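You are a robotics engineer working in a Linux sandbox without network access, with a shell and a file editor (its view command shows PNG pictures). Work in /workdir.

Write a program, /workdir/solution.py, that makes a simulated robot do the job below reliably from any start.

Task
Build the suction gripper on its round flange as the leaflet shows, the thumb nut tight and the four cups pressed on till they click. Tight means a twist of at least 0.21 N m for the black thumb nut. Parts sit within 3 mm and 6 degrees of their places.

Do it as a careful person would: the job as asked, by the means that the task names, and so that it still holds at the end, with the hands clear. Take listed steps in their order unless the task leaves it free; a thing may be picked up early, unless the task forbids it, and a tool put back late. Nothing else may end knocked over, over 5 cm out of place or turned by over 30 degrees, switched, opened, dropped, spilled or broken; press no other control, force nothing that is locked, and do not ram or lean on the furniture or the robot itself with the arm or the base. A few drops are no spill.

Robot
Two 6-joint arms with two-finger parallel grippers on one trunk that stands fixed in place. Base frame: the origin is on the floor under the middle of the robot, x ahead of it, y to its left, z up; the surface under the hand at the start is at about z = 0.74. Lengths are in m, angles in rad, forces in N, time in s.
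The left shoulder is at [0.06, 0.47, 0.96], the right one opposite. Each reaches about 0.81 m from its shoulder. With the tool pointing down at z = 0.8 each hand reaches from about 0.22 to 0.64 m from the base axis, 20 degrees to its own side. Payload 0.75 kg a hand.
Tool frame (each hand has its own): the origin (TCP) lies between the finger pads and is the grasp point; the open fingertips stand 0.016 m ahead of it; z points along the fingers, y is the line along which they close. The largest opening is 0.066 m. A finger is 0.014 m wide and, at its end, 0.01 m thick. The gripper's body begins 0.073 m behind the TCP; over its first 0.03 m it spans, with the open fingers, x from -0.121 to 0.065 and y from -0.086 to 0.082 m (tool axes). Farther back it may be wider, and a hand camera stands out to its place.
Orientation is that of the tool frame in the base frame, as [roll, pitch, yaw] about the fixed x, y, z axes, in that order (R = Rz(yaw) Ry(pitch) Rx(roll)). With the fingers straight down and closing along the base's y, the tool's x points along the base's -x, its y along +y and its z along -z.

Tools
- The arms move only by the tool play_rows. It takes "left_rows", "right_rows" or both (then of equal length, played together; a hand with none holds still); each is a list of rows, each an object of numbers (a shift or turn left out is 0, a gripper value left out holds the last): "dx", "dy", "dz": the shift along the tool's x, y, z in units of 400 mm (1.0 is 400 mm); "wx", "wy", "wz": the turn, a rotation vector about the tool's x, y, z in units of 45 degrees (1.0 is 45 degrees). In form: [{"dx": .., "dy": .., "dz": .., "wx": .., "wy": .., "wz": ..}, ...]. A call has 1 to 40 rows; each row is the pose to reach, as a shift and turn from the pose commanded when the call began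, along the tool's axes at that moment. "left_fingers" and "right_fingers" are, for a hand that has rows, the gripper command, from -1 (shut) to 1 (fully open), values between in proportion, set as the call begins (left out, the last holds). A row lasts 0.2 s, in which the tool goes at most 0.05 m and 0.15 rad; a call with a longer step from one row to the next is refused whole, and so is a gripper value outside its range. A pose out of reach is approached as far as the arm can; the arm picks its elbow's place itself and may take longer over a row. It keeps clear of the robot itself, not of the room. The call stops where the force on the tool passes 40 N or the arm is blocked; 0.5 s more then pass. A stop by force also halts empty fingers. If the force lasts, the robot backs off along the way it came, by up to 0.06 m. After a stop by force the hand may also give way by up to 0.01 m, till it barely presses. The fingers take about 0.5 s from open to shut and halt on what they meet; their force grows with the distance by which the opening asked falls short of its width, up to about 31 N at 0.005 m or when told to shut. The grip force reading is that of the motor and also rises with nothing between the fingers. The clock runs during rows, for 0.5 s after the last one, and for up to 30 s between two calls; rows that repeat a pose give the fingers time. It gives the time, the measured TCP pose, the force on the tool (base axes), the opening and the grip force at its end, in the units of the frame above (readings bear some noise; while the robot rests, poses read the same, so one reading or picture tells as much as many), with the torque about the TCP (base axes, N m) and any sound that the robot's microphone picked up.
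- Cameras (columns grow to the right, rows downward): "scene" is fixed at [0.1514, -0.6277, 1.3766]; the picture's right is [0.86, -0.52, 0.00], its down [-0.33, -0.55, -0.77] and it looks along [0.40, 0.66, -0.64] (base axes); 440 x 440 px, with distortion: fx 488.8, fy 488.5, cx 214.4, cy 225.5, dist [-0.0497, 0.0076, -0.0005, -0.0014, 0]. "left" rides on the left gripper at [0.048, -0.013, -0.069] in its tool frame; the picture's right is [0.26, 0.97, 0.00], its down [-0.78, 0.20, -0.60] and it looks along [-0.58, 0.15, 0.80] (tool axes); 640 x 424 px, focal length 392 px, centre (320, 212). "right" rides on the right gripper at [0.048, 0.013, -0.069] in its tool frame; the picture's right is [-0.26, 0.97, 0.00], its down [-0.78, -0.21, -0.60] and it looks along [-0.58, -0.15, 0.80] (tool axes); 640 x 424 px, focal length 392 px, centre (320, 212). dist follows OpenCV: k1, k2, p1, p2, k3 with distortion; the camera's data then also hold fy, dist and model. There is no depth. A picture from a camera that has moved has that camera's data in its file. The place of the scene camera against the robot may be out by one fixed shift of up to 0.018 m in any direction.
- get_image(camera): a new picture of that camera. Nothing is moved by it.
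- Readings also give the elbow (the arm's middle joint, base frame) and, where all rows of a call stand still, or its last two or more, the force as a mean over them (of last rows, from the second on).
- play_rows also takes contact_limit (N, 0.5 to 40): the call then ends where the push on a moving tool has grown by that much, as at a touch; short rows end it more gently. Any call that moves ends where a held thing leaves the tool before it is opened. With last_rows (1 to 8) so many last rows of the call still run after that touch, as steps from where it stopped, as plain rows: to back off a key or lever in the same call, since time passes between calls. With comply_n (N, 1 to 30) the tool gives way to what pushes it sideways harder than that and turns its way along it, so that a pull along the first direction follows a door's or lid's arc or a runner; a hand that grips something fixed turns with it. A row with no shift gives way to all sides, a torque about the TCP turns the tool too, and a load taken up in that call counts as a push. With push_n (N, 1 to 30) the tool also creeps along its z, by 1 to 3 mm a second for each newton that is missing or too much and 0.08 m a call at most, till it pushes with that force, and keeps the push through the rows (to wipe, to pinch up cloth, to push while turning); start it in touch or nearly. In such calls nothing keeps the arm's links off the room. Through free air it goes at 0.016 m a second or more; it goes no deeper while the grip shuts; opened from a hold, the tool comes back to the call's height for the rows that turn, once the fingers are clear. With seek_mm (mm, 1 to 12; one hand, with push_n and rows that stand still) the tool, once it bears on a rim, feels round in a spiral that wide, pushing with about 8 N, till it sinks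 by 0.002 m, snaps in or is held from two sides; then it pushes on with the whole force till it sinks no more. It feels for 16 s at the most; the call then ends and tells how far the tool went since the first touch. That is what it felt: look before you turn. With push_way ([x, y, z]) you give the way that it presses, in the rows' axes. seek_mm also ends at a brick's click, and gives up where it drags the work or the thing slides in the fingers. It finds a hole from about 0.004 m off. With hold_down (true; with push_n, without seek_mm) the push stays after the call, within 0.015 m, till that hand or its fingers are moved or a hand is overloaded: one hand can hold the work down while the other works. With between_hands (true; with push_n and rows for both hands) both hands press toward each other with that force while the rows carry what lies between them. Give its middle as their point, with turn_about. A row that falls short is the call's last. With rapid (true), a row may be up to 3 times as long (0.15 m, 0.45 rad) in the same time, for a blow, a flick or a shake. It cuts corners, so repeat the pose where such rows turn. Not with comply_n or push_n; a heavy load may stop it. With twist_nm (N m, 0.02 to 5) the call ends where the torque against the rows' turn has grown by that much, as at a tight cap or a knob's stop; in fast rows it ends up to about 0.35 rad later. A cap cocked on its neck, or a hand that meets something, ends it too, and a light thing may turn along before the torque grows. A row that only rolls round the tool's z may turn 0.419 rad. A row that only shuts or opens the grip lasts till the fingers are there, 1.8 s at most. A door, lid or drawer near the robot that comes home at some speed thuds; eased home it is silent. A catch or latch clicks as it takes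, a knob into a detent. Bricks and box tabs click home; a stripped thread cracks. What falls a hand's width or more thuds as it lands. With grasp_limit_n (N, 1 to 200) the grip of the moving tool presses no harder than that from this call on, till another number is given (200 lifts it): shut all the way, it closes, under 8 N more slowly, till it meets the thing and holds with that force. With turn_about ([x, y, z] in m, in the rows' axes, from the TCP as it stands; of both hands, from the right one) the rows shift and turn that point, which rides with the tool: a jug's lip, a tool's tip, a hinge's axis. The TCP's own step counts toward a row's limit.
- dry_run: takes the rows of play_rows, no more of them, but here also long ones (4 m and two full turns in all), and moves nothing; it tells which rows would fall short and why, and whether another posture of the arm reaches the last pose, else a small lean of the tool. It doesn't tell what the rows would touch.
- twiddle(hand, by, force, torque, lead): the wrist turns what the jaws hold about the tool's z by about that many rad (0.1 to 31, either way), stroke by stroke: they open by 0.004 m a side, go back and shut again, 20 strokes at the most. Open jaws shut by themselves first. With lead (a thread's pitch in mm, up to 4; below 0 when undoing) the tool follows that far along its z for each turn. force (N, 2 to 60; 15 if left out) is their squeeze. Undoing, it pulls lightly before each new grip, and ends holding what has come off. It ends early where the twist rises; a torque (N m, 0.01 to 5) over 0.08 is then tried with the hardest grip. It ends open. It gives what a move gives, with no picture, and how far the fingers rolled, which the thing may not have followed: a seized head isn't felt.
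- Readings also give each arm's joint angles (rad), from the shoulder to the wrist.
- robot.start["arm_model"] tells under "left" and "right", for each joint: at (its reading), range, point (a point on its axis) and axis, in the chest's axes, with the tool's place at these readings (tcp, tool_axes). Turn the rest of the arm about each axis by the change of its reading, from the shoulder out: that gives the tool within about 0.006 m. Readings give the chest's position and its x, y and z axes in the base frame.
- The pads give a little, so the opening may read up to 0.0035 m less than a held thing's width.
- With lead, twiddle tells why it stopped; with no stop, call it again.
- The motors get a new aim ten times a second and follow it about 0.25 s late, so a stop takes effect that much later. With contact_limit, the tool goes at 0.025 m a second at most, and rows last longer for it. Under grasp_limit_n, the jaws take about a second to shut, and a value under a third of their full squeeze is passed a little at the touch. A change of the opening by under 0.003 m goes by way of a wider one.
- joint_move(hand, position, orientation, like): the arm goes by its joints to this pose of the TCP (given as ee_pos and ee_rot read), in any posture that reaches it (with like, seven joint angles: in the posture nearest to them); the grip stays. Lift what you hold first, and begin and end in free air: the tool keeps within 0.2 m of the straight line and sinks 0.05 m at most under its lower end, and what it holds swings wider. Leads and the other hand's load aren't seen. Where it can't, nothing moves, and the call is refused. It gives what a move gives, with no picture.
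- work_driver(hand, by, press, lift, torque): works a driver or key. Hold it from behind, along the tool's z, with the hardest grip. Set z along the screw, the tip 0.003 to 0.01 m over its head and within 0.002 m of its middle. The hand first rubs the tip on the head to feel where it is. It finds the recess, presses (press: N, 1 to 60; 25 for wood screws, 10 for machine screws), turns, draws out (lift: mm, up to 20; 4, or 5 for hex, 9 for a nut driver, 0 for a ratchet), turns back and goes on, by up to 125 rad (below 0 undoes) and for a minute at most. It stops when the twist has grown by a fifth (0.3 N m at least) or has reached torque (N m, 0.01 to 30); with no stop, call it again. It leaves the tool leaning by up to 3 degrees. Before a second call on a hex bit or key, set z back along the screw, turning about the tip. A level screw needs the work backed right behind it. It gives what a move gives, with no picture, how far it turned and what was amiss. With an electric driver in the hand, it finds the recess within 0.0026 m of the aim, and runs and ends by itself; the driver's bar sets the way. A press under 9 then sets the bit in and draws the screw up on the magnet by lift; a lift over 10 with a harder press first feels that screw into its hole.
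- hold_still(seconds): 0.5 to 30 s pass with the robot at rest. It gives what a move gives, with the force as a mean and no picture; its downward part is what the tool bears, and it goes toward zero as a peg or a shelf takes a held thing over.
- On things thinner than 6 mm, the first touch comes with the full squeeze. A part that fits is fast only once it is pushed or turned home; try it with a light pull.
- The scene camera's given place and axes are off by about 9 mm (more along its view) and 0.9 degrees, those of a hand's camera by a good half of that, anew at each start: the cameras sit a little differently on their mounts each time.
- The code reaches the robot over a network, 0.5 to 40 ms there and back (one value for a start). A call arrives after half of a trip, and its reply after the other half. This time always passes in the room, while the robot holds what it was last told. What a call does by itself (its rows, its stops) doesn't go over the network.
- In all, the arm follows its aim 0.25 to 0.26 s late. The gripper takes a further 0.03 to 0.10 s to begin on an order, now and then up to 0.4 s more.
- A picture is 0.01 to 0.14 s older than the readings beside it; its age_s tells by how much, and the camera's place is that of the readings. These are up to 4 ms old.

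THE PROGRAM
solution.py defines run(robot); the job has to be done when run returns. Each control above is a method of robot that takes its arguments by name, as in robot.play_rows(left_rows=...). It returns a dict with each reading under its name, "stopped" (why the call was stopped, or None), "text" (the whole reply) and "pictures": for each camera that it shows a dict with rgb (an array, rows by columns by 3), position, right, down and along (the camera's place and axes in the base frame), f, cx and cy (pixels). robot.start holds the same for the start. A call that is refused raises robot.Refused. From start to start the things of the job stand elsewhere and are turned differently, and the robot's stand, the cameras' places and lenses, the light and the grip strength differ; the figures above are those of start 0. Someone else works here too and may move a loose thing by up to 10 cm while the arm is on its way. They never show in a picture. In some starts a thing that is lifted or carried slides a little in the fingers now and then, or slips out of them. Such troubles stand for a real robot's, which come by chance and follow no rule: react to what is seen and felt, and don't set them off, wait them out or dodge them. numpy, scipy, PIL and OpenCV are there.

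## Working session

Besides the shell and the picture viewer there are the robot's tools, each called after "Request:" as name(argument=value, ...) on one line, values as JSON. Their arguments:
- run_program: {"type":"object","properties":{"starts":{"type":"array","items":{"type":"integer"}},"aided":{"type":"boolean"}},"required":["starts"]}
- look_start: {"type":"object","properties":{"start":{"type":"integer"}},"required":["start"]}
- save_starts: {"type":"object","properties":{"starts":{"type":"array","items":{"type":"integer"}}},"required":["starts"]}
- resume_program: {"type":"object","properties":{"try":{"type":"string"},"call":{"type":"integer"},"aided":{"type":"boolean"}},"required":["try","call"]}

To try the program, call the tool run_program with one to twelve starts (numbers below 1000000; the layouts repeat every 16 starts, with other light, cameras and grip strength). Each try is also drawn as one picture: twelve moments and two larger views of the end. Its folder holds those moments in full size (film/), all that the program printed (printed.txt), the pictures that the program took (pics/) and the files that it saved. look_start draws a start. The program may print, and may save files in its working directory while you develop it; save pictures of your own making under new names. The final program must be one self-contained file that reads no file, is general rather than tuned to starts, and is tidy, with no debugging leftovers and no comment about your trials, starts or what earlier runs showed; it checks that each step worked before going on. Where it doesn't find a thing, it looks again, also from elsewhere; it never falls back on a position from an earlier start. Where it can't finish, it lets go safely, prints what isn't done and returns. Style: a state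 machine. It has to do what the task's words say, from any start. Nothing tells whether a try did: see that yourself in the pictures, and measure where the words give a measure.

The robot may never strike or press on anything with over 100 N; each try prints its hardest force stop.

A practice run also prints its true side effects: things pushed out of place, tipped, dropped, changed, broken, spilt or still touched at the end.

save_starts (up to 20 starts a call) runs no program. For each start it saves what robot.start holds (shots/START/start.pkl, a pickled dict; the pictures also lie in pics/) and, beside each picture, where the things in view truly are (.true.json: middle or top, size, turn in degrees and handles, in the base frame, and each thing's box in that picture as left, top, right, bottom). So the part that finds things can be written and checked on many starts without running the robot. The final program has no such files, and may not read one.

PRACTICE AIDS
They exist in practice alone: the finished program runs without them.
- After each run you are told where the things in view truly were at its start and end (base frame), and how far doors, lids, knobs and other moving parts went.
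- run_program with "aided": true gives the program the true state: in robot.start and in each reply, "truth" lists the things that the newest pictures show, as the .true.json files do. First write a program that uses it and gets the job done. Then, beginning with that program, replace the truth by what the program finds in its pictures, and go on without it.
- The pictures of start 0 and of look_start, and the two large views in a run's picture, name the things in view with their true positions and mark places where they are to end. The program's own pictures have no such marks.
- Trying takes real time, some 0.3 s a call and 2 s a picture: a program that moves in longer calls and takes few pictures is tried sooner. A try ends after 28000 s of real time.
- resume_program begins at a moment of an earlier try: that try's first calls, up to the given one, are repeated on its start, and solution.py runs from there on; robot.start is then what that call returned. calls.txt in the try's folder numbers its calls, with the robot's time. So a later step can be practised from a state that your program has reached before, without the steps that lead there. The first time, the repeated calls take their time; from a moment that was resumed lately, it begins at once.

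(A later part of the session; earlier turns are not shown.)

```bash
cd /workdir; cat src/g_scene.py
```

```text
# ---------------------------------------------------------------- the things on the table

STANDING = np.array([20, 20, 0.3, 0.004, 0.004, 0.5])     # how far a fit may move a thing that stands on its level
LYING = np.array([20, 20, 1, 0.06, 0.06, 0.5])
ANY_WAY = np.array([20, 20, 10, 0.4, 0.4, 0.5])
SEATED = np.array([0.4, 0.4, 1.5, 0.01, 0.01, 0.01])
IN_HAND = np.array([0.7, 0.3, 1.2, 0.01, 0.08, 0.01])     # in the tool's axes
VIEW_SPREAD = np.r_[0.3, 0.3, 0.3, np.full(3, deg(0.06))]
SHAPE_SPREAD = np.r_[0.15, 0.15, 0.15, 0.006, 0.006, 0.003]
SURE = 0.42     # the support that a thing needs to count as found
STILL_THERE = 0.3       # and to count as seen again where it was
FEW = 25        # edge points, too few to tell by
SLAB_EDGE, SLAB_HEIGHT = 196.0, 96.0    # of the robot's stand


def grid(reach, step):
    steps = np.arange(-(reach // step), reach // step + 1) * step
    return np.array([(x, y, 0.0) for x in steps for y in steps if math.hypot(x, y) <= reach * 1.1])


def softened(H, b, spread):
    """Normal equations, weakened by an error of that spread which all their data share."""
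    K = np.linalg.inv(np.eye(len(b)) + H * spread ** 2)
    return K @ H, K @ b


def support(thing, views, others, offsets=np.zeros((1, 3)), blur=0.7):
    """For each offset of the thing, how well the views bear it out; 1 at the most."""
    total = np.zeros((2, len(offsets)))
    for view in views:
        for member in thing.group:
            total += view.support(member, others, offsets, blur)
    return total[0] / (total[1] + 12)


def shown(thing, view, others, offsets=np.zeros((1, 3))):
    """For each offset of the thing, how many of its edge points the view has in sight."""
    return sum(view.support(member, others, offsets, 0.7)[1] for member in thing.group)


def fit(thing, views, others, spread, reaches=(7, 5, 3, 2, 2), axes=np.eye(3), start=None):
    """Moves the thing till its edges lie on those of the pictures. The spread about the start is in those axes."""
    start, axes = thing.pose if start is None else start, np.kron(np.eye(2), axes)
    for reach in reaches:
        H = axes @ np.diag(spread ** -2.0) @ axes.T
        b = H @ gap(start, thing.pose)
        for view in views:
            for member in thing.group:
                match = view.match(view.facing(member, others), member.pose, reach)
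                dH, db = softened(*view.equations(match, member.pose, reach / 4), SHAPE_SPREAD * 2)
                A = carry(thing.pose[:3, 3], member.pose[:3, 3])
                H, b = H + A.T @ dH @ A, b + A.T @ db
        thing.put(nudged(thing.pose, -np.linalg.solve(H, b)))


def snap_to(thing, views, others, offsets, turns):
    """Puts the thing at the best of these offsets and turns; the smaller ones win a near tie."""
    start, best = thing.pose, (-1.0, thing.pose)
    for turn in turns:
        thing.put(nudged(start, np.r_[0, 0, 0, turn]))
        scores = support(thing, views, others, offsets, 2.0) * (1 - 0.3 * min(norm(turn), 0.2))
        scores *= 1 - 0.15 * np.minimum(norm(offsets, axis=1) / 12, 1)
        best = max(best, (scores.max(), shifted(thing.pose, offsets[scores.argmax()])), key=lambda pair: pair[0])
    thing.put(best[1])


def refit(thing, views, others, slides, spread, axes=np.eye(3), margin=0.15):
    """Fits the thing from where it is and from the likeliest of the slides, which has to do better by the margin.

    Returns the slide that was taken.
    """
    start, fits = thing.pose, []
    likeliest = slides[np.argmax(support(thing, views, others, slides @ axes.T, 2.0) / (1 + slides[:, 0] ** 2 / 30))]
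    for slide, handicap in ((np.zeros(3), 0.0), (likeliest, margin)):
        thing.put(shifted(start, axes @ slide))
        fit(thing, views, others, spread, axes=axes)
        fits.append((support(thing, views, others)[0] - handicap, thing.pose, slide))
    log('    refit', likeliest, '%.2f %.2f' % (fits[0][0], fits[1][0] + margin))  # dev
    _, best, slide = max(fits, key=lambda entry: entry[0])
    thing.put(best)
    return slide


def attitudes(kind, tips):
    """The rotations worth trying for a thing that is tipped by one of these angles."""
    shape = SHAPES[kind]
    for tip in tips:
        if shape.period:
            step = 7.0 / shape.radius if tip == 0 else deg(15)
            leans = [np.eye(3)] if tip == 0 else [rot_x(deg(tip)), rot_y(deg(tip))]
            turns = np.arange(0, shape.period if tip in (0, 180) else 2 * math.pi, step)
        else:
            leans = [rot_x(deg(tip))]
            turns = [0.0] if tip in (0, 180) else np.arange(0, 2 * math.pi, deg(20))
        yield from (rot_z(turn) @ lean for turn in turns for lean in leans)


def resting(kind, R, xy, level):
    """The pose with this rotation whose middle is over xy and whose lowest point is on the level."""
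    shape = SHAPES[kind]
    return pose(R, np.r_[xy - (R @ shape.middle)[:2], level - (shape.skin @ R[2]).min()])


class Scene:
    """What is known of the table: the things on it, where it is free, and the arms' errors."""

    def __init__(self, arms):
        self.arms = arms
        self.things = []
        self.open = np.ones(CHART_SIZE[::-1], bool)     # the cells of the chart where parts can be
        self.heights = np.zeros(CHART_SIZE[::-1])       # of what stands around the work place

    def all(self, kind):
        return [thing for thing in self.things if thing.kind == kind]

    def missing(self):
        return [kind for kind, looks in KINDS.items() if len(self.all(kind)) < looks.count]

    def floor(self, points, margin=2.5):
        """The height of the table under the points, or of the board where that lies within the margin."""
        levels = np.full(len(points), TABLE)
        for board in self.all("board"):
            levels += 8 * (board.distance(points * (1, 1, 0) + UP * (TABLE + 4)) < margin)
        return levels

    def level(self, xy):
        return self.floor(np.r_[xy, 0][None], 0.5)[0]

    def room(self, points, ignored=()):
        """How far the points keep from the things and from what stands around; the floor doesn't count."""
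        cells = np.clip(np.rint((points[:, :2] - CHART_FROM) / CELL), 0, np.array(CHART_SIZE) - 1).astype(int)
        heights = self.heights[cells[:, 1], cells[:, 0]]
        best = np.min((points[:, 2] - TABLE - heights)[heights > 0] / 2, initial=40.0)
        for thing in self.things:
            near = norm(points - thing.middle, axis=1) < thing.shape.size + best
            if near.any() and thing not in ignored:
                best = min(best, thing.distance(points[near], thing.kind == "board").min())
        return best

    def study(self, views):
        """Calibrates the arms and finds the things, from the views of a first look round."""
        for arm in self.arms.values():
            arm.find_mount([view for view in views if view.side == arm.side])
        self.align_roughly(views)
        self.map_table(views)
        for kind in ("board", "flange", "frame", "gasket", "cup"):
            self.search(kind, views, rough=True)
        self.calibrate(views)
        self.things = []
        self.map_table(views)
        for kind in KINDS:
            self.search(kind, views)
        self.calibrate(views, (3, 2, 2))
        self.map_heights(views)

    # calibration

    def adjust(self, H, b):
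        """Adds what is known of the arms beforehand to the normal equations, solves them and corrects the arms."""
        spans = {side: slice(17 * k, 17 * k + 17) for k, side in enumerate(self.arms)}
        for side, arm in self.arms.items():
            H[spans[side], spans[side]] += arm.certainty
            b[spans[side]] += arm.certainty @ (arm.errors - arm.expected)
        step = -np.linalg.solve(H, b)
        for side, arm in self.arms.items():
            arm.errors = arm.errors + step[spans[side]]
        return step[34:]

    def camera_slopes(self, view, size):
        J, first = np.zeros((6, size)), 17 * list(self.arms).index(view.side)
        J[:, first:first + 17] = self.arms[view.side].sensitivity(view.joints)
        return J

    def place(self, views):
        for view in views:
            self.arms[view.side].place(view)

    def align_roughly(self, views):
        """Corrects the arms till like patches of colour in different views fall on the same spots."""
        self.place(views)
        blobs = [(view, kind, uv) for view in views for kind in KINDS if kind != "board" for uv in view.blobs(kind)]
        pairs = [(i, j) for i, a in enumerate(blobs) for j, b in enumerate(blobs[:i])
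                 if a[1] == b[1] and a[0] is not b[0]]
        for scale in (40, 30, 20, 14, 10, 7, 5, 4):
            slopes = {view: self.camera_slopes(view, 34) for view in views}
            spots, Js = [], []
            for view, kind, uv in blobs:
                spots.append(view.on_level(uv, TABLE + KINDS[kind].level))
                ray = spots[-1] - view.eye
                Js.append(np.c_[np.eye(2), -ray[:2] / ray[2]] @ carry(view.eye, spots[-1])[:3] @ slopes[view])
            H, b = np.zeros((34, 34)), np.zeros(34)
            for i, j in pairs:
                error, J = (spots[i] - spots[j])[:2], Js[i] - Js[j]
                weight = 1 / (1 + error @ error / scale ** 2) ** 2 / (scale * 2 * KINDS[blobs[i][1]].count)
                H, b = H + weight * J.T @ J, b + weight * J.T @ error
            self.adjust(H, b)
            self.place(views)

    def calibrate(self, views, reaches=(8, 6, 4, 3, 2)):
        """Fits the arms' errors, the things and the views together to the edges."""
        size = 34 + 6 * (len(self.things) + len(views))
        for reach in reaches:
            H, b = np.zeros((size, size)), np.zeros(size)
            spans = {item: slice(34 + 6 * k, 40 + 6 * k) for k, item in enumerate(self.things + views)}
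            for thing in self.things:
                H[spans[thing], spans[thing]] += np.diag((ANY_WAY if thing.tipped else STANDING) ** -2.0)
                if not thing.tipped:
                    error = np.r_[0, 0, thing.pose[2, 3] - self.level_of(thing), np.cross(UP, thing.pose[:3, 2])]
                    b[spans[thing]] += error / STANDING ** 2
            for view in views:
                H[spans[view], spans[view]] += np.diag(VIEW_SPREAD ** -2)
                b[spans[view]] += view.slip / VIEW_SPREAD ** 2
                camera = self.camera_slopes(view, size)
                camera[:, spans[view]] = np.eye(6)
                for thing in filter(view.sees, self.things):
                    match = view.match(view.facing(thing, self.things), thing.pose, reach)
                    dH, db = softened(*view.equations(match, thing.pose, reach / 4), SHAPE_SPREAD)
                    J = -carry(view.eye, thing.pose[:3, 3]) @ camera
                    J[:, spans[thing]] = np.eye(6)
                    H, b = H + J.T @ dH @ J, b + J.T @ db
            steps = self.adjust(H, b).reshape(-1, 6)
            for thing, step in zip(self.things, steps):
                thing.pose = nudged(thing.pose, step)
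            for view, step in zip(views, steps[len(self.things):]):
                view.slip = view.slip + step
            self.place(views)

    def level_of(self, thing):
        return TABLE if thing.kind == "board" else self.level(thing.pose[:2, 3])

    # finding

    def chart(self, views, colour, z, known=(), unseen=0.0):
        """For each cell, the share of the views that show the colour there, leaving out known things."""
        total = np.zeros(CHART_SIZE[::-1] + (2,), np.float32)
        for view in views:
            clear = ~view.blind & ~view.silhouettes(known, 3)
            total += view.from_above(np.dstack([clear & view.coloured(colour), clear]), z)
        return (total[..., 0] + 0.1 * unseen) / (total[..., 1] + 0.1)

    def map_table(self, views):
        """Wide stretches without any mat are the leaflet, the floor or someone else's place."""
        other = (self.chart(views, "mat", TABLE) < 0.25).astype(np.uint8)
        wide = cv2.morphologyEx(other, cv2.MORPH_OPEN, np.ones((71, 71), np.uint8))
        for _ in range(6):
            wide = cv2.dilate(wide, np.ones((5, 5), np.uint8)) & other
        self.open = cv2.dilate(wide, np.ones((5, 5), np.uint8)) == 0

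    def map_heights(self, views):
        """The leaflet rises from its front edge, and what isn't mat to the far sides is someone else's."""
        behind = np.maximum.accumulate(~self.open & (CHART_X > 540), axis=1)
        heights = np.minimum(np.cumsum(behind, axis=1) * CELL * math.tan(deg(60)), 280)
        strange = (self.chart(views, "mat", TABLE, self.things, 1.0) < 0.25) & (np.abs(CHART_Y) > 450)[:, None]
        heights = np.maximum(heights, 70 * cv2.morphologyEx(strange.astype(np.uint8), cv2.MORPH_OPEN, np.ones((5, 5))))
        self.heights = cv2.dilate(heights, np.ones((5, 5)))
        self.heights[:, CHART_X < SLAB_EDGE] = SLAB_HEIGHT

    def track(self, thing, views, reach=12.0, turn=0.15):
        """Finds a thing again near where it was. Returns whether it is there."""
        start = thing.pose
        step = 5 / thing.shape.radius if thing.shape.period or thing.tipped else 1.0
        turns = UP * np.arange(-(turn // step), turn // step + 1)[:, None] * step
        snap_to(thing, views, self.things, grid(reach, 1.5 + reach / 50), turns)
        fit(thing, views, self.things, LYING if thing.tipped else STANDING)
        if support(thing, views, self.things)[0] < STILL_THERE / (2 if thing.faint else 1):
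            thing.put(start)
            return False
        return True

    def follow_up(self, thing, views, reach=12.0, turn=0.15):
        """Like track, for a thing that has to show clearly."""
        start = thing.pose
        if self.track(thing, views, reach, turn) and support(thing, views, self.things)[0] > SURE:
            return True
        thing.put(start)
        return False

    def regain(self, thing, views):
        """Finds a thing again with all that is on it, even if it has slid or turned far. Returns whether it did."""
        start, top = thing.pose, max(thing.group, key=lambda member: member.shape.radius)
        if self.follow_up(thing, views) and support(thing, views, self.things)[0] > 0.6:
            return True
        thing.put(start)
        middle = top.middle[:2]
        for xy in [middle] + self.spots(top.kind, views, 3, top.pose[2, 3] - TABLE, thing.group):
            thing.put(shifted(start, np.r_[xy - middle, 0]))
            if self.follow_up(thing, views, 16, math.pi):
                return True
        thing.put(start)
        return False

    def fit_frame(self, views):
        """The mounted frame has some play on the pins."""
        for frame in self.all("flange")[0].riders:
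            if frame.kind == "frame":
                fit(frame, views, self.things, STANDING, (3, 2, 2))

    def height_over(self, thing, views, most):
        """How far the thing is above where it is thought to be; infinite if it isn't seen there at all."""
        start = thing.pose
        refit(thing, views, self.things, UP * np.arange(2.0, most)[:, None], SEATED, margin=0.05)
        height, seen = thing.pose[2, 3] - start[2, 3], support(thing, views, self.things)[0] > STILL_THERE
        log('    height', gap(start, thing.pose), 'sup %.2f' % support(thing, views, self.things)[0])  # dev
        return height if seen else math.inf

    def spots(self, kind, views, most, height=0.0, ignored=()):
        """The likeliest places for a thing of that kind at that height, by its colour."""
        looks = KINDS[kind]
        known = [thing for thing in self.things if (thing.kind != "board" or kind == "rest") and thing not in ignored]
        radius = math.sqrt(looks.area / math.pi) / CELL
        likely = np.zeros(CHART_SIZE[::-1], np.float32)
        for level in (looks.level, looks.level + 8, 7) if kind == "pin" else (looks.level,):
            chart = self.chart(views, looks.colour, TABLE + height + level, known)
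            patch = cv2.GaussianBlur(chart * self.open, (0, 0), 0.7 * radius)
            likely = np.maximum(likely, patch - cv2.GaussianBlur(chart, (0, 0), 1.6 * radius + 2))
        likely *= self.open & (self.heights < 15) & (np.abs(CHART_Y) < 520)[:, None] & (CHART_X < 700)
        found = []
        while len(found) < most and likely.max() > 0.04:
            found.append(cv2.minMaxLoc(likely)[3])
            cv2.circle(likely, found[-1], int(1.5 * radius + 2), 0, -1)
        return [CHART_FROM + CELL * np.array(cell) for cell in found]

    def try_at(self, kind, xy, views, tips, blur=0.7):
        """The thing of that kind near xy that the views bear out best, and its support."""
        shape, level = SHAPES[kind], TABLE if kind == "board" else self.level(xy)
        offsets = grid(5 + shape.radius / 4, 1.5 + shape.radius / 40)
        guesses = [Thing(kind, resting(kind, R, xy, level), R[2, 2] < 1) for R in attitudes(kind, tips)]
        views = sorted((v for v in views if v.sees(guesses[0])), key=lambda v: norm(v.eye - guesses[0].middle))[:6]
        scores = [support(guess, views[:4], self.things, offsets, 2.0) for guess in guesses]
        best = (None, -1.0)
        for k in np.argsort([-score.max() for score in scores])[:2 if tips == (0,) else 5]:
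            guess = guesses[k]
            guess.pose = shifted(guess.pose, offsets[scores[k].argmax()])
            fit(guess, views, self.things, ANY_WAY if guess.tipped else STANDING)
            best = max(best, (guess, support(guess, views, self.things, blur=blur)[0]), key=lambda pair: pair[1])
        return best

    def search(self, kind, views, rough=False):
        """Looks for the missing things of that kind, upright ones first, and adds those that it finds."""
        looks = KINDS[kind]
        while len(self.all(kind)) < looks.count:
            before = len(self.things)
            spots = self.spots(kind, views, looks.count - len(self.all(kind)) + (0 if rough else 5))
            found = []
            for xy in spots:
                found.append(self.try_at(kind, xy, views, (0,), 2.0 if rough else 0.7))
                self.admit(*found[-1], 0.2 if rough else looks.clear)
                if len(self.all(kind)) == looks.count:
                    return
            if len(self.things) > before:
                continue
            for xy in spots[:3] if looks.tips and not rough else ():
                thing, score = self.try_at(kind, xy, views, looks.tips)
                found.append((thing, score - 0.12))
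                if score > looks.clear + 0.12:
                    break
            if not found or not self.admit(*max(found, key=lambda pair: pair[1]), SURE):
                return

    def admit(self, thing, score, needed):
        """Adds the thing if it is borne out well enough and lies neither in another nor in the table."""
        crowds = any(other.distance(thing.middle[None])[0] < 1 for other in self.things if other.kind != "board")
        if score < needed or crowds or thing.skin[:, 2].min() < TABLE - 3:
            return False
        self.things.append(thing)
        return True
```

```bash
cd /workdir; cat src/h_plan.py
```

```text
# ---------------------------------------------------------------- grasps and where they fit


def patch(x0, x1, y0, y1, z, spacing):
    xs, ys = (np.linspace(a, b, 2 + int((b - a) / spacing)) for a, b in ((x0, x1), (y0, y1)))
    return np.array([(x, y, z) for x in xs for y in ys])


FINGER_POINTS = np.vstack([
    patch(np.interp(z, (-58, 16.2), (-28.4, -1.6)), np.interp(z, (-58, 16.2), (23, 8.3)),
          np.interp(z, (-58, 16.2), (7.4, 0)), np.interp(z, (-58, 16.2), (34.7, 2)), z, 4 + (16 - z) / 6)
    for z in (16.2, 12, 7, 1, -6, -14, -24, -35, -46, -58)])
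BODY_POINTS = np.vstack([patch(-121, 65, -86, 86, -73, 16), outline(-121, 65, -86, 86, -103, 25)[:, :3],
                         patch(28, 66, -36, 36, -57, 14)] + [ring(0, 0, z, 55, 25)[:, :3] for z in (-150, -200, -240)])
FARTHEST_WRIST = 594.0
LEAST_ROOM = 1.5
SHOVE = 40.0
LIFTS_WITHIN = 535.0        # the leverage up to which a shoulder can raise the flange
FLANGE_WEIGHT = 5.2
EASY, HARD = 7.0, 20.0      # costs: of an errand that needs no second thought, and of one that is a last resort


def hand_points(opening):
    return np.vstack([*both_fingers(FINGER_POINTS, opening), BODY_POINTS])


@dataclass(eq=False)
class Grasp:
    hold: np.ndarray    # the thing's pose in the tool frame
    width: float
    cost: float         # what speaks against it
    exact: bool         # whether the thing can be mounted in this grasp
    give: float         # by how much the fingers may stop short

    def fits(self, opening):
        return -3.5 < opening - self.width < 1.5


def grasps(spot, pad, width, slants, steepest, cost=0.0, turn=0.0, give=2.0):
    """Grasps with a spot of the thing at the pad point, the hand slanting by these angles about its closing line."""
    found = []
    for slant in slants:
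        R = rot_z(turn) @ rot_y(deg(slant)) @ DOWN
        found.append(Grasp(inv(pose(R, spot - R @ pad)), width, cost, abs(slant) <= steepest, give))
    return found


SLANTS = np.arange(-60, 61, 7.5)
GRASPS = {
    "pin": grasps((0, 0, 20.5), (3.3, 0, 13.7), 7.8, SLANTS, 53, give=3.2)
    + grasps((0, 0, 15), (3.3, 0, 13.7), 7.8, (-90, -70, 70, 90), -1, 1.0),
    "gasket": [grasp for x in (0, -14, 14, -29, 29) for grasp in
               grasps((x, 0, 1.5), (3.3, 0, 15.5), 33.6, SLANTS[2:-2], 23 - abs(x), abs(x) / 15, give=3.0)],
    "frame": [grasp for x in (0, -18, 18) for grasp in
              grasps((x, 0, 6), (3.3, 0, 13), 31.8, SLANTS[2:-2], 15 - abs(x), abs(x) / 12)]
    + [grasp for y in (-36, -28, 28, 36) for grasp in
       grasps((55, y, 6), (3.3, 0, 13), 19.8, SLANTS[2:-2], -1, abs(y) / 10, deg(90))],
    "washer": grasps((0, 0, 1.5), (3.3, 0, 15.5), 24, SLANTS, 23, give=3.0),
    "nut": grasps((0, 0, 7.5), (3, 0, 12), 31.6, SLANTS, 30)
    + grasps((0, 0, 9), (3, 0, 12), 31.6, np.r_[120:241:7.5], -1, 1.0),
    "cup": grasps((0, 0, 27), (2, 0, 3), 31, SLANTS, 38, give=5.0)
    + grasps((0, 0, 6), (3.3, 0, 13), 16.7, np.r_[120:241:7.5], -1, 1.0),
    "flange": grasps((0, 0, 28), (2, 0, 6), 39.8, SLANTS[2:-2], -1)
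    + [grasp for turn in range(30, 180, 30) for grasp in
       grasps((0, 0, 62), (3.3, 0, 11), 7.4, SLANTS[2:-2], -1, 4.0, deg(turn))],
}
SCREWING = grasps((0, 0, 10), (0, 0, 12), 31.6, [0], 0)[0]      # the nut is on the axis that the hand rolls about
BOTH_WAYS_UP = ("pin", "gasket", "washer")
ON_ITS_SIDE = {"pin": deg(90), "nut": deg(90), "cup": deg(100)}     # how far a thing is tilted to be laid down
ALL_ROUND = np.arange(0, 2 * math.pi, deg(15))
UPRIGHT = [rot_z(turn) for turn in ALL_ROUND]


def spins(kind):
    """The turns about its own axis that leave a thing looking the same."""
    return (0, math.pi) if SHAPES[kind].period else ALL_ROUND


def flipped(kind):
    return pose(rot_y(math.pi), 2 * SHAPES[kind].middle)


def likenesses(thing):
    """All poses in which the thing would look as it does."""
    T = thing.pose
    if not thing.shape.period:
        T = T @ pose(rot_z(math.atan2(T[2, 1], T[2, 0])))   # one of the spins is to have a level y
    ways = [T, T @ flipped(thing.kind)] if thing.kind in BOTH_WAYS_UP else [T]
    return [way @ pose(rot_z(spin)) for way in ways if len(ways) == 1 or way[2, 2] > -0.3 for spin in spins(thing.kind)]


def backed(T, distance):
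    return shifted(T, -distance * T[:3, 2])


def wrist_of(arm, T):
    return T[:3, 3] - WRIST_TO_TCP * T[:3, 2] - SHOULDER[arm.side] - arm.errors[:3]


def strain(arm, T):
    """What speaks against a pose of the hand: its lean, a stretched arm, joints near their limits."""
    lean, reach = math.pi - lean_of(T), norm(wrist_of(arm, T))
    if lean > deg(56) or reach > FARTHEST_WRIST:
        return math.inf
    slack = arm.slack(T)
    if slack < 0.1:
        return math.inf
    return (lean / deg(22)) ** 2 + (max(reach - 530, 0) / 25) ** 2 + 4 * max(0.6 - slack, 0) ** 2


def drawn_in(arm, T, reach, farthest_x=math.inf):
    """The pose, brought nearer to the shoulder till the wrist is within that reach."""
    T = shifted(T, (min(farthest_x - T[0, 3], 0), 0, 0))
    while norm(wrist_of(arm, T)) > reach and norm(wrist_of(arm, T)[:2]) > 100:
        T = shifted(T, -3 * unit(wrist_of(arm, T) * (1, 1, 0)))
    return T


def leverage(arm, T):
    """A measure of the torque that the hand and its load put on the shoulder."""
    return 0.7 * norm(wrist_of(arm, T)[:2]) + 0.3 * reach_of(arm, T[:2, 3])


def reach_of(arm, xy):
    return norm(xy - SHOULDER[arm.side][:2], axis=-1)


@dataclass
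class Stance:
    """Poses of the hand and the thing, how far the fingers are to open there, and what speaks against it."""
    cost: float = math.inf
    tool: np.ndarray = None
    thing: np.ndarray = None
    opening: float = 0.0


@dataclass(eq=False)
class Seat:
    """Where a part belongs on the flange or the frame."""
    kind: str
    base: str
    place: tuple
    entry: float        # how far above its seat the part meets the hole, stud or barb
    enough: float       # how near to its seat it has to be brought before it is let go
    rests: float = 2.5  # and how near it has to lie afterwards
    part: Thing = None
    fast: bool = False  # whether the part is done with: seated, clicked on or tightened


def leaflet():
    return ([Seat("pin", "flange", (x, 0, 28), 14, 7) for x in (-HOLE_X, HOLE_X)]
            + [Seat("gasket", "flange", (0, 0, 42), 32, 8), Seat("frame", "flange", (0, 0, 46), 28, 5),
               Seat("washer", "flange", (0, 0, 58), 16, 9), Seat("nut", "flange", (0, 0, 62), 12, 9.5, 10.5)]
            + [Seat("cup", "frame", (x, y, 25.2), 11, 0) for x, y in BARBS])


@dataclass
class Errand:
    """A thing to be taken to its seat, or else to a spot on the table; without a grasp it is shoved there."""
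    cost: float = math.inf
    arm: Arm = None
    thing: Thing = None
    grasp: Grasp = None
    take: Stance = None
    seat: Seat = None
    spot: np.ndarray = None
    attitudes: list = None      # the rotations that the thing may be given there
    left: np.ndarray = None     # and its pose as planned


def cheapest(options):
    return min(options, key=lambda option: option.cost)


@contextmanager
def supposing(thing, T):
    """Puts the thing at that pose for a while, in thought."""
    start = thing.pose
    thing.put(T)
    yield
    thing.put(start)


class Planner:
    """Finds errands, and poses for them that are in reach and keep clear of everything."""

    def __init__(self, scene):
        self.scene = scene
        self.arms = list(scene.arms.values())

    def seat_pose(self, seat):
        base = self.scene.all(seat.base)[0].pose
        return pose(rot_z(heading(base[:3, 0])), apply(base, seat.place))

    # stances

    def over_floor(self, T, opening):
        """The pose, drawn back as far as it takes to keep the fingertips off the floor; and how far that is."""
        points = apply(T, np.vstack(both_fingers(FINGER_POINTS, opening)))
        short = max((self.scene.floor(points) + 0.7 - points[:, 2]).max(), 0) / -T[2, 2]
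        return backed(T, short), short

    def crowding(self, T, opening, ignored=()):
        """What speaks against the hand being at T and backing away from there."""
        points = apply(T, hand_points(opening))
        body = points[-len(BODY_POINTS):]
        room = min(self.scene.room(np.vstack([points, points - 25 * T[:3, 2]]), ignored),
                   (body[:, 2] - self.scene.floor(body)).min() - 4)
        return math.inf if room < LEAST_ROOM else max(9 - room, 0) ** 2 / 10

    def stance(self, arm, grasp, poses, bound, ignored=(), clear_by=0.0):
        """The best way to hold a thing in one of these poses, if one costs less than the bound."""
        best, tools = Stance(bound), [T @ inv(grasp.hold) for T in poses]
        for cost, k in sorted((strain(arm, T), k) for k, T in enumerate(tools)):
            for spare, back in ((16, 0), (10, 0), (6, 0), (10, 1.2)):
                if cost >= best.cost:
                    break
                opening = min(grasp.width + spare, WIDEST)
                T, short = self.over_floor(backed(tools[k], back), opening)
                short += back
                if short <= grasp.give:
                    crowding = self.crowding(shifted(T, UP * clear_by), opening, ignored)
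                    best = cheapest([best, Stance(cost + short / 3 + back + crowding, T, poses[k], opening)])
        return best if best.tool is not None else Stance()

    def taking(self, arm, thing, grasp, bound=math.inf):
        return self.stance(arm, grasp, likenesses(thing), bound)

    def mounting(self, arm, thing, grasp, seat, bound=math.inf):
        poses = [self.seat_pose(seat) @ pose(rot_z(spin)) for spin in spins(seat.kind)]
        return self.stance(arm, grasp, poses, bound, thing.group, 7.0)

    def leaving(self, arm, thing, grasp, xy, rotations, bound=math.inf):
        return self.stance(arm, grasp, [resting(thing.kind, R, xy, TABLE) for R in rotations], bound, thing.group)

    def drag(self, arm, thing, T):
        """A shift over the mat, through free room, that brings a heavy thing as near to lifting reach as may be."""
        inward, shifts = -unit(wrist_of(arm, T) * (1, 1, 0)), [np.zeros(3)]
        for turn in np.radians([0, -20, 20, -40, 40, -60, 60]) if leverage(arm, T) > LIFTS_WITHIN else ():
            for shift in np.arange(5, 75, 5)[:, None] * (rot_z(turn) @ inward):
                skin = np.vstack([member.skin for member in thing.group]) + shift
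                if self.scene.room(skin, thing.group) < 4 or self.scene.floor(skin, 4).max() > TABLE:
                    break
                shifts.append(shift)
        return min(shifts, key=lambda shift: max(leverage(arm, shifted(T, shift)), LIFTS_WITHIN) + norm(shift) / 10)

    # errands

    def direct(self, things, seats, bound=math.inf):
        """The best errand that takes one of the things to one of the seats, if one costs less than the bound."""
        best = Errand(bound)
        for grasp in sorted((g for g in GRASPS[seats[0].kind] if g.exact), key=lambda g: g.hold[2, 2]):
            for arm in self.arms:
                takes = [self.taking(arm, thing, grasp, best.cost) for thing in things]
                take, thing = min(zip(takes, things), key=lambda pair: pair[0].cost)
                for seat in seats if take.cost < best.cost else ():
                    cost = take.cost + grasp.cost
                    cost += self.mounting(arm, thing, grasp, seat, best.cost - cost).cost
                    best = cheapest([best, Errand(cost, arm, thing, grasp, take, seat)])
        return best

    def to_spots(self, thing, arm, spots, costs, choices=(UPRIGHT,)):
        """Errands that take the thing to a few of the best spots, each of which has its cost.

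        There is one for each choice of the rotations that it may be given.
        """
        takes = [(self.taking(arm, thing, grasp), grasp) for grasp in GRASPS[thing.kind]]
        takes = [(take.cost + grasp.cost + self.heft(arm, thing, take), take, grasp) for take, grasp in takes]
        takes.sort(key=lambda entry: entry[0])
        costs = costs.copy()
        for _ in range(6):
            spot = spots[costs.argmin()]
            for rotations in choices:
                best = Errand()
                for cost, take, grasp in takes:
                    cost += costs.min()
                    if cost < best.cost:
                        leave = self.leaving(arm, thing, grasp, spot, rotations, best.cost - cost)
                        errand = Errand(cost + leave.cost, arm, thing, grasp, take, None, spot, rotations, leave.thing)
                        best = cheapest([best, errand])
                yield best
            costs[norm(spots - spot, axis=1) < 35] = math.inf

    def heft(self, arm, thing, take):
        """What speaks against lifting the thing from that stance."""
        if thing.kind != "flange" or take.tool is None:
            return 0.0
        shift = self.drag(arm, thing, take.tool)
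        beyond = leverage(arm, shifted(take.tool, shift)) - LIFTS_WITHIN
        return norm(shift) / 25 + max(beyond, 0) ** 2 / 40 if beyond < 25 else math.inf

    def ease(self, thing):
        """What it costs to pick the thing up at all; where it can't be, a figure that grows with its distance."""
        bound = HARD + max(min(reach_of(arm, thing.middle[:2]) for arm in self.arms) - 560, 0) / 5
        for grasp, arm in product(GRASPS[thing.kind], self.arms):
            bound = min(bound, grasp.cost + self.taking(arm, thing, grasp, bound - grasp.cost).cost)
        return bound

    def relay(self, thing, goals, onward):
        """The best errand that puts the thing down in the open, in reach of the arm that serves the goals.

        Its cost includes what onward() tells with the thing there.
        """
        spots, room = self.free_spots(thing)
        near = {arm: reach_of(arm, np.array(goals)).min() for arm in self.arms}
        builders = [arm for arm in self.arms if near[arm] <= max(min(near.values()), 550)]
        costs = np.where(room > 8, np.maximum(45 - room, 0) ** 2 / 400, math.inf)
        costs += np.maximum(300 - spots[:, 0], 0) / 25
        costs += np.maximum(np.min([reach_of(arm, spots) for arm in builders], 0) - 520, 0) ** 2 / 2500
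        costs += norm(spots - thing.middle[:2], axis=1) / 500
        costs += np.maximum(140 - norm(spots - self.scene.all("flange")[0].middle[:2], axis=1), 0) / 15
        choices = [UPRIGHT]
        if thing.kind in ON_ITS_SIDE and lean_of(thing.pose) > deg(50):
            choices += [[rot_z(turn + half) @ rot_y(sign * ON_ITS_SIDE[thing.kind]) for half in (0, math.pi)
                         for sign in (-1, 1)] for turn in ALL_ROUND[:12:3]]
        errands = [errand for arm in self.arms for errand in self.to_spots(
            thing, arm, spots, costs + np.maximum(reach_of(arm, spots) - 520, 0) ** 2 / 2500, choices)]
        best, upside_down = Errand(), lean_of(thing.pose) > deg(120)
        for errand in sorted(errands, key=lambda errand: errand.cost)[:16]:
            if errand.cost < best.cost:
                with supposing(thing, errand.left):
                    cost = errand.cost + (8 if upside_down and errand.attitudes is not UPRIGHT else onward())
                best = cheapest([best, replace(errand, cost=cost)])
        return best

    def bring(self, thing, seats):
        """The best errand that stands the thing where it can be mounted from."""
        return self.relay(thing, [self.seat_pose(seat)[:2, 3] for seat in seats],
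                          lambda: self.direct([thing], seats, HARD).cost)

    def make_room(self, thing):
        """The best errand that takes another part out of the way of the hand that is to fetch this one."""
        best, flange, now = Errand(), self.scene.all("flange")[0], self.ease(thing)
        for other in self.scene.things:
            loose = other.kind in GRASPS and other is not thing and other not in flange.riders
            if loose and norm(other.middle - thing.middle) < 170 + other.shape.radius:
                with supposing(other, shifted(other.pose, -1000 * UP)):
                    helps = self.ease(thing) < now - 4
                if helps:
                    best = cheapest([best, self.relay(other, [flange.middle[:2]], lambda: self.ease(thing))])
        return best

    def move_flange(self, parts, urgency=1.0):
        """An errand that takes the flange to a better place for mounting the parts, if one is worth the trouble."""
        flange = self.scene.all("flange")[0]
        spots, room = self.free_spots(flange, flange.middle[:2])
        room += max(member.shape.radius for member in flange.group) - flange.shape.radius
        reaches = {arm: reach_of(arm, spots) for arm in self.arms}
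        costs = np.maximum(45 - room, 0) ** 2 / 300 + np.maximum(280 - spots[:, 0], 0) / 10
        costs += np.maximum(np.min(list(reaches.values()), 0) - 500, 0) ** 2 / 600
        costs += norm(spots - spots[-1], axis=1) / 200
        for part in parts:
            fetcher = min(self.arms, key=lambda arm: reach_of(arm, part.middle[:2]))
            costs += np.clip((reaches[fetcher] - 530) / 60, 0, 1) * urgency * max((part.shape.radius / 25) ** 2, 0.8)
        worth = np.where((costs < costs[-1] - 2) & (room > 8), costs, math.inf)
        return cheapest(errand for arm in self.arms for errand in
                        self.to_spots(flange, arm, spots, worth + np.maximum(reaches[arm] - 560, 0) ** 2 / 900))

    def shove(self, thing):
        """The best errand that pushes the thing with the shut fingers to where it is easier to pick up."""
        best, R, now = Errand(), thing.pose[:3, :3], self.ease(thing)
        if now < EASY:
            return best
        if thing.kind not in ("pin", "cup"):
            R = turn_onto(R[:, 2], UP * np.sign(R[2, 2])) @ R
        for way in (rot_z(turn)[:, 0] for turn in ALL_ROUND):
            room = self.scene.room(np.vstack([thing.skin + way * k * SHOVE for k in (0.5, 0.75, 1)]), thing.group)
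            errand = self.behind(thing, way, best.cost) if room > 2 else Errand()
            if errand.cost < best.cost:
                end = (thing.middle + way * (SHOVE - 6))[:2]
                with supposing(thing, resting(thing.kind, R, end, self.scene.level(end))):
                    onward = self.ease(thing)
                best = cheapest([best, replace(errand, cost=errand.cost + onward + max(20 - room, 0) / 3)])
        return best

    def behind(self, thing, way, bound):
        """The best shove of the thing along that way, if one costs less than the bound."""
        best, fingers = Errand(bound), np.vstack(both_fingers(FINGER_POINTS, 0))
        for arm, lean, roll, height in product(self.arms, (0, 15, 30, 38, 45), ALL_ROUND[::3], (0, 10, 17)):
            R = arm.facing(thing.middle, deg(lean), roll)[:3, :3]
            start = pose(R, np.r_[thing.middle[:2], self.scene.level(thing.middle[:2]) + height] - R @ TIP)
            start, cost = self.over_floor(start, 0)[0], height / 10
            if cost + strain(arm, start) > best.cost or thing.distance(apply(start, fingers) + UP).min() > 0:
                continue
            while thing.distance(apply(start, fingers)).min() < 6:
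                start = shifted(start, -2 * way)
            for T in (shifted(start, way * k * SHOVE) for k in (0, 0.5, 1)):
                cost += (strain(arm, T) + self.crowding(T, 0, thing.group) + self.over_floor(T, 0)[1] ** 2) / 3
            best = cheapest([best, Errand(cost, arm, thing, None, Stance(cost, start), None,
                                          (start[:3, 3] + way * SHOVE)[:2])])
        return best if best.arm else Errand()

    # ways

    def way(self, arm, goal, clearance):
        """Poses that take the hand up, that far over what is on the table, and down to the goal."""
        start = arm.tool
        twist = gap(start, goal)
        if norm(twist[:2]) < 45 and norm(twist[3:]) < 0.3 and norm(twist[:2]) < 10 + abs(twist[2]):
            return [goal]
        line_of_flight = np.linspace(start[:2, 3], goal[:2, 3], 20)
        tops = [thing.skin[:, 2].max() for thing in self.scene.things
                if norm(line_of_flight - thing.middle[:2], axis=1).min() < thing.shape.radius + 150]
        cruise, reach = max(tops + [TABLE + 45]) + clearance, 540 if arm.load else 570
        ends = [shifted(T, UP * max(cruise - T[2, 3], 0)) for T in (start, goal)]
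        return [drawn_in(arm, ends[0], FARTHEST_WRIST), drawn_in(arm, ends[0], reach, 540),
                drawn_in(arm, ends[1], reach, 540), drawn_in(arm, ends[1], FARTHEST_WRIST), goal]

    def viewpoint(self, arm, target, roll, distance):
        """A pose from which the camera has the target just ahead of the fingers, as far as the arm allows."""
        poses = []
        for lean in (-15, 0, 15, 30):
            T = arm.facing(target, deg(lean), roll)
            T = shifted(T, target - apply(T @ arm.mount(), (0, -0.2 * distance, distance)))
            T[:3, 3] = np.clip(T[:3, 3], (260, -420, TABLE + 150), (540, 420, math.inf))
            poses.append(T)
        return drawn_in(arm, min(poses, key=lambda T: max(norm(wrist_of(arm, T)), 570)), 570)

    def free_spots(self, thing, *more):
        """Spots on the mat, and how far the thing would there be from the others."""
        spots = np.array([(x, y) for x in np.arange(265, 530, 10.0) for y in np.arange(-380, 381, 10.0)] + list(more))
        free = cv2.distanceTransform((self.scene.open & (self.scene.heights == 0)).astype(np.uint8), cv2.DIST_L2, 3)
        cells = np.rint((spots - CHART_FROM) / CELL).astype(int)
        room = free[cells[:, 1], cells[:, 0]] * CELL
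        for other in self.scene.things:
            if other not in thing.group:
                shadow = cv2.convexHull(other.skin[:, :2].astype(np.float32))
                room = np.minimum(room, [-cv2.pointPolygonTest(shadow, spot, True) for spot in spots.tolist()])
        return spots, room - max(member.shape.radius for member in thing.group)
```

```bash
cd /workdir; sed -n 1,300p src/k_job.py
```

```text
# ---------------------------------------------------------------- the job

# Where the left hand looks from (x, y, z, lean and roll in degrees); the right one mirrors it.
ROUNDS = [[(270, 320, 940, -15, 30), (280, 360, 920, -20, -45), (380, 230, 960, 5, -95), (470, 310, 900, -20, 30),
           (420, 120, 920, -20, 30), (500, 40, 930, 25, 105), (270, 30, 930, -15, -15)],
          [(300, 380, 960, -10, 100), (330, 300, 950, -5, -150), (450, 330, 930, -10, -30), (520, 220, 920, 0, 0),
           (400, 160, 950, 0, 150), (440, 50, 920, 5, -40), (320, 80, 940, 0, -120)]]
PARK = (300, 400, 1000, 0, 0)
SLIDES = np.array([(x, 0, z) for x in np.arange(-4.0, 5) for z in np.arange(-8.0, 11)])    # of a thing in the fingers
SPARE_ERRANDS = 10      # for the parts of one kind, beyond the three that each may need
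MOST_STEPS = 1500
STEP = 2.5          # by which a part is lowered into its seat
STROKE = 5.4        # how far the hand rolls with the nut in one grip
SNUG, TIGHT = 0.13, 0.3     # twists in N m as they are read, which is some 0.04 more than reaches the nut


class Job:
    """The state machine. Each state is a method that does one step, checks it and returns the next state."""

    def __init__(self, robot):
        self.robot = robot
        self.arms = {side: Arm(robot, side) for side in SHOULDER}
        self.scene = Scene(self.arms)
        self.planner = Planner(self.scene)
        self.seats = leaflet()
        self.errand = Errand()
        self.goal = Stance()        # where the held thing is to go
        self.hold = None            # its pose in the tool frame, as last measured
        self.gripped = None         # and as the fingers shut on it
        self.width = 0.0
        self.tries = 0              # to put it in its seat
        self.errands = Counter()    # how many were begun for each kind of part
        self.moves = Counter()      # how often each thing was put elsewhere on the table
        self.twists = []            # that the nut was given once it was down
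        self.last_seen = None       # where a missing thing was
        self.searches = 0
        self.trouble = None

    def run(self):
        state = self.survey
        for _ in range(MOST_STEPS):
            log("==", state.__name__, self.robot.n, 't %.0f' % self.robot.t)  # dev
            try:
                state = state()
            except (self.robot.Refused, np.linalg.LinAlgError) as error:
                import traceback; log(traceback.format_exc())  # dev
                self.trouble = str(error)
                state = self.choose if self.hold is None else self.put_back
            if state is None:
                break
        undone = ", ".join(seat.kind for seat in self.seats if not seat.fast)
        print(f"Not done: {undone} ({self.trouble})." if undone else "The suction gripper is built.")
        if self.twists and max(self.twists) < TIGHT:
            print(f"The thumb nut may not be tight: the twist read only {max(self.twists):.2f} N m.")

    @property
    def arm(self):
        return self.errand.arm

    @property
    def thing(self):
        return self.errand.thing

    @property
    def flange(self):
        return self.scene.all("flange")[0]

    def loose(self, kind):
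        return [thing for thing in self.scene.all(kind) if thing not in self.flange.group]

    def nearest_arm(self, point):
        return min(self.arms.values(), key=lambda arm: reach_of(arm, point[:2]))

    # moving and looking

    def station(self, arm, x, y, z, lean, roll):
        side = 1 if arm.side == "left" else -1
        return arm.facing((x, side * y, z), deg(lean), deg(side * roll))

    def fly(self, arm, T, opening=None):
        """Takes the hand to T over the things. Returns whether it got there, and with what it held."""
        for clearance in (70, 100, 130):
            arrived = arm.move(*self.planner.way(arm, T, clearance + (25 if arm.load else 0)), opening=opening)
            if not arrived: log('  flight stopped', arm.reply['stopped'], state(arm))  # dev
            if arrived or self.slipped():
                return arrived and not self.slipped()
        return False

    def park(self, arm):
        T = self.station(arm, *PARK)
        if norm(gap(arm.tool, T)[:3]) > 40:
            self.fly(arm, T)

    def travel(self, arm, T, opening=None):
        for other in self.arms.values():
            if other is not arm:
                self.park(other)
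        return self.fly(arm, T, opening)

    def slipped(self):
        return self.hold is not None and abs(self.arm.opening - self.width) > 2.5

    def look(self, arm):
        """A picture. If that hand holds a thing, it is measured in the fingers and then blanked out."""
        view = arm.look()
        if self.hold is not None and arm is self.arm:
            thing = self.thing
            thing.put(view.tool @ self.gripped)
            self.gripped = shifted(self.gripped, refit(thing, [view], thing.group, SLIDES, IN_HAND, view.tool[:3, :3]))
            log('  in hand', gap(self.gripped, inv(view.tool) @ thing.pose), 'w %.1f' % arm.opening)  # dev
            self.hold = inv(view.tool) @ thing.pose
            keep(view, self.scene.things + thing.group)  # dev
            view.cover(thing.group)
        return view

    def look_round(self, stations):
        views = []
        for arm in self.arms.values():
            for station in stations:
                self.travel(arm, self.station(arm, *station), None if self.hold is not None else WIDEST)
                views.append(self.look(arm))
        return views

    def look_at(self, target, distance=270.0, arm=None):
        """Views of a place from three sides."""
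        arm = arm or self.nearest_arm(target)
        views = []
        for roll in (-70, 0, 70):
            self.travel(arm, self.planner.viewpoint(arm, target, deg(roll), distance),
                        None if self.hold is not None else WIDEST)
            views.append(self.look(arm))
        return views

    def view_work(self, arm=None):
        """Finds the flange again, with all that is on it. Returns close views of it, or none if it isn't found."""
        for _ in range(2):
            views = self.look_at(self.flange.middle, 200.0, arm)
            before = self.flange.pose  # dev
            if self.scene.regain(self.flange, views):
                self.scene.fit_frame(views)
                log('  work', gap(before, self.flange.pose)[[0, 1, 2, 5]], 'sup %.2f' % support(self.flange, views, self.scene.things)[0])  # dev
                for v in views: keep(v, self.scene.things)  # dev
                return views
            for v in views: keep(v, self.scene.things)  # dev
            log('  work not found')  # dev
            if not any(self.scene.regain(self.flange, self.look_round(stations)) for stations in ROUNDS):
                break
        return []

    def sight_base(self, view):
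        """Corrects the flange's pose by the view. Returns False if that shows it to be gone."""
        before = self.flange.pose  # dev
        there = self.scene.follow_up(self.flange, [view])
        log('  flange', there, gap(before, self.flange.pose)[[0, 1, 2, 5]], 'sup %.2f' % support(self.flange, [view], self.scene.things)[0])  # dev
        if there:
            self.scene.fit_frame([view])
        return there or shown(self.flange, view, self.scene.things)[0] < FEW

    def look_past(self):
        """A picture of the flange, with the held part moved aside for it if that is in the way."""
        arm, start, view = self.arm, self.arm.tool, self.look(self.arm)
        if shown(self.flange, view, self.scene.things)[0] < FEW:
            sides = grid(60, 20)
            sides = sides[sides[:, 0] <= 20]
            aside = sides[shown(self.flange, view, self.scene.things, -sides).argmax()] + 10 * UP
            log('  aside', aside)  # dev
            arm.move(drawn_in(arm, shifted(start, aside), FARTHEST_WRIST))
            view = self.look(arm)
            arm.move(start)
        return view

    def lose(self, thing):
        """The state that looks for a thing which isn't where it was."""
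        if thing.kind == "flange":
            return self.find_base
        if thing in self.scene.things:
            self.scene.things.remove(thing)
        self.last_seen, self.searches = thing.middle, 0
        return self.find

    def let_go(self, opening):
        """Opens the fingers and draws them back."""
        self.hold, self.arm.load = None, 0.0
        self.arm.grip(opening)
        for distance in (15, 45):
            self.arm.move(backed(self.arm.tool, distance), pace=15)

    # states: finding things and planning

    def survey(self):
        views = [arm.view(self.robot.start["pictures"][side]) for side, arm in self.arms.items()]
        for arm in self.arms.values():
            arm.jump(self.station(arm, *PARK))
        self.scene.study(views + self.look_round(ROUNDS[0]))
        for t in self.scene.things: log('  ', t.kind, t.middle.round(1), 'lean %.0f' % math.degrees(lean_of(t.pose)))  # dev
        self.searches = 2
        return self.find if self.scene.missing() else self.choose

    def find(self):
        """Looks for what is missing: near where it was, then all over the table, then from other sides."""
        if self.searches:
            views = self.look_round(ROUNDS[(self.searches - 1) % 2])
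        else:
            views = self.look_at(np.r_[self.last_seen[:2], TABLE])
        known = list(self.scene.things)
        for kind in self.scene.missing():
            self.scene.search(kind, views)
        for thing in self.scene.things[len(known):]:
            thing.faint = not self.searches and norm(thing.middle - self.last_seen) < 3
            log('   found', thing.kind, thing.middle.round(1), 'lean %.0f' % math.degrees(lean_of(thing.pose)), thing.faint)  # dev
        for v in views: keep(v, self.scene.things)  # dev
        self.searches += 1
        return self.find if self.scene.missing() and self.searches < 4 else self.choose

    def find_base(self):
        return self.choose if self.view_work() else self.give_up("the flange is not seen standing anywhere")

    def choose(self):
        """Picks the next step of the leaflet and an errand that serves it."""
        seat = next((seat for seat in self.seats if not seat.fast), None)
        if seat is None:
            return self.inspect
        self.errands[seat.kind] += 1
        if not self.scene.all("flange") or not (seat.part or self.loose(seat.kind)):
            return self.give_up("a part is nowhere to be seen")
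        if self.errands[seat.kind] > 3 * KINDS[seat.kind].count + SPARE_ERRANDS:
            return self.give_up(f"the {seat.kind} would not go on")
        dump(self)  # dev
        self.errand = self.plan(seat)
        log('  errand', desc(self.errand))  # dev
        if self.errand.cost < math.inf:
            return self.approach
        if seat.part:
            self.errand, self.tries = Errand(arm=self.nearest_arm(seat.part.middle), thing=seat.part, seat=seat), 0
            return self.screw
        return self.give_up(f"no hand can take the {seat.kind} to its place")

    def plan(self, seat):
        planner, flange, errand = self.planner, self.flange, Errand()
        far = reach_of(self.nearest_arm(flange.middle), flange.middle[:2]) > 560
        if self.moves[flange] < (3 if far else 0 if flange.riders else 1):
            errand = planner.move_flange([part for kind in GRASPS for part in self.loose(kind)])
        if errand.cost < math.inf or seat.part:
            return errand
        things = self.loose(seat.kind)
        seats = [other for other in self.seats if other.kind == seat.kind and not other.part]
        errand = planner.direct(things, seats)
        for worth_it, extra, helps in ((EASY, 1, [lambda thing: planner.bring(thing, seats)]),
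                                       (HARD, EASY, [planner.make_room, planner.shove,
                                                     lambda thing: planner.move_flange([thing], HARD)])):
            for find_help, thing in product(helps if errand.cost > worth_it else (), things):
                other = find_help(thing)
                log('    so far', desc(errand), '| other', desc(other))  # dev
                errand = cheapest([errand, replace(other, cost=other.cost + extra + 6 * self.moves[other.thing])])
        return errand

    # states: taking a thing

    def approach(self):
        """Brings the hand over the thing and looks till that is seen to lie still."""
        arm, thing, take = self.arm, self.thing, self.errand.take
        if take.thing is not None and not thing.riders:
            thing.pose = take.thing
        planned, offset = thing.middle, inv(thing.pose) @ take.tool
        for distance in (60, 30, 28, 26):
            if not self.travel(arm, backed(take.tool, distance), take.opening if self.errand.grasp else WIDEST):
                break
            before = thing.middle
            view = self.look(arm)
            there = self.scene.track(thing, [view])
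            log('  seen', there, (thing.middle - before).round(1), 'sup %.2f' % support(thing, [view], self.scene.things)[0]); keep(view, self.scene.things)  # dev
            if not there:
                return self.lose(thing)
            if norm(thing.middle - planned) > 5:
                break
            take.tool, take.thing = self.planner.over_floor(thing.pose @ offset, take.opening)[0], thing.pose
            if distance < 60 and norm(thing.middle - before) < 1.5:
                return self.grasp if self.errand.grasp else self.shove
        return self.choose

    def lower(self, T, steps, way):
        """Brings the hand down to T along that way, in steps that take up its errors, or till it meets something.

        Returns how far it is short.
        """
        arm = self.arm
        for distance in steps + (0, 0, 0):
            if not arm.move(shifted(T, -distance * way), pace=8):
                return math.inf
            log('    down', distance, err(arm, shifted(T, -distance * way)), 'fz %.1f' % arm.force[2])  # dev
            short = gap(arm.tool, T)[:3] @ way
            if short < 1 or short > distance + 1 and arm.force[2] + arm.load > PRESSING:
                break
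        return short

    def grasp(self):
        arm, thing, take, grasp = self.arm, self.thing, self.errand.take, self.errand.grasp
        if self.lower(take.tool, (10, 3), take.tool[:3, 2]) < grasp.give:
```

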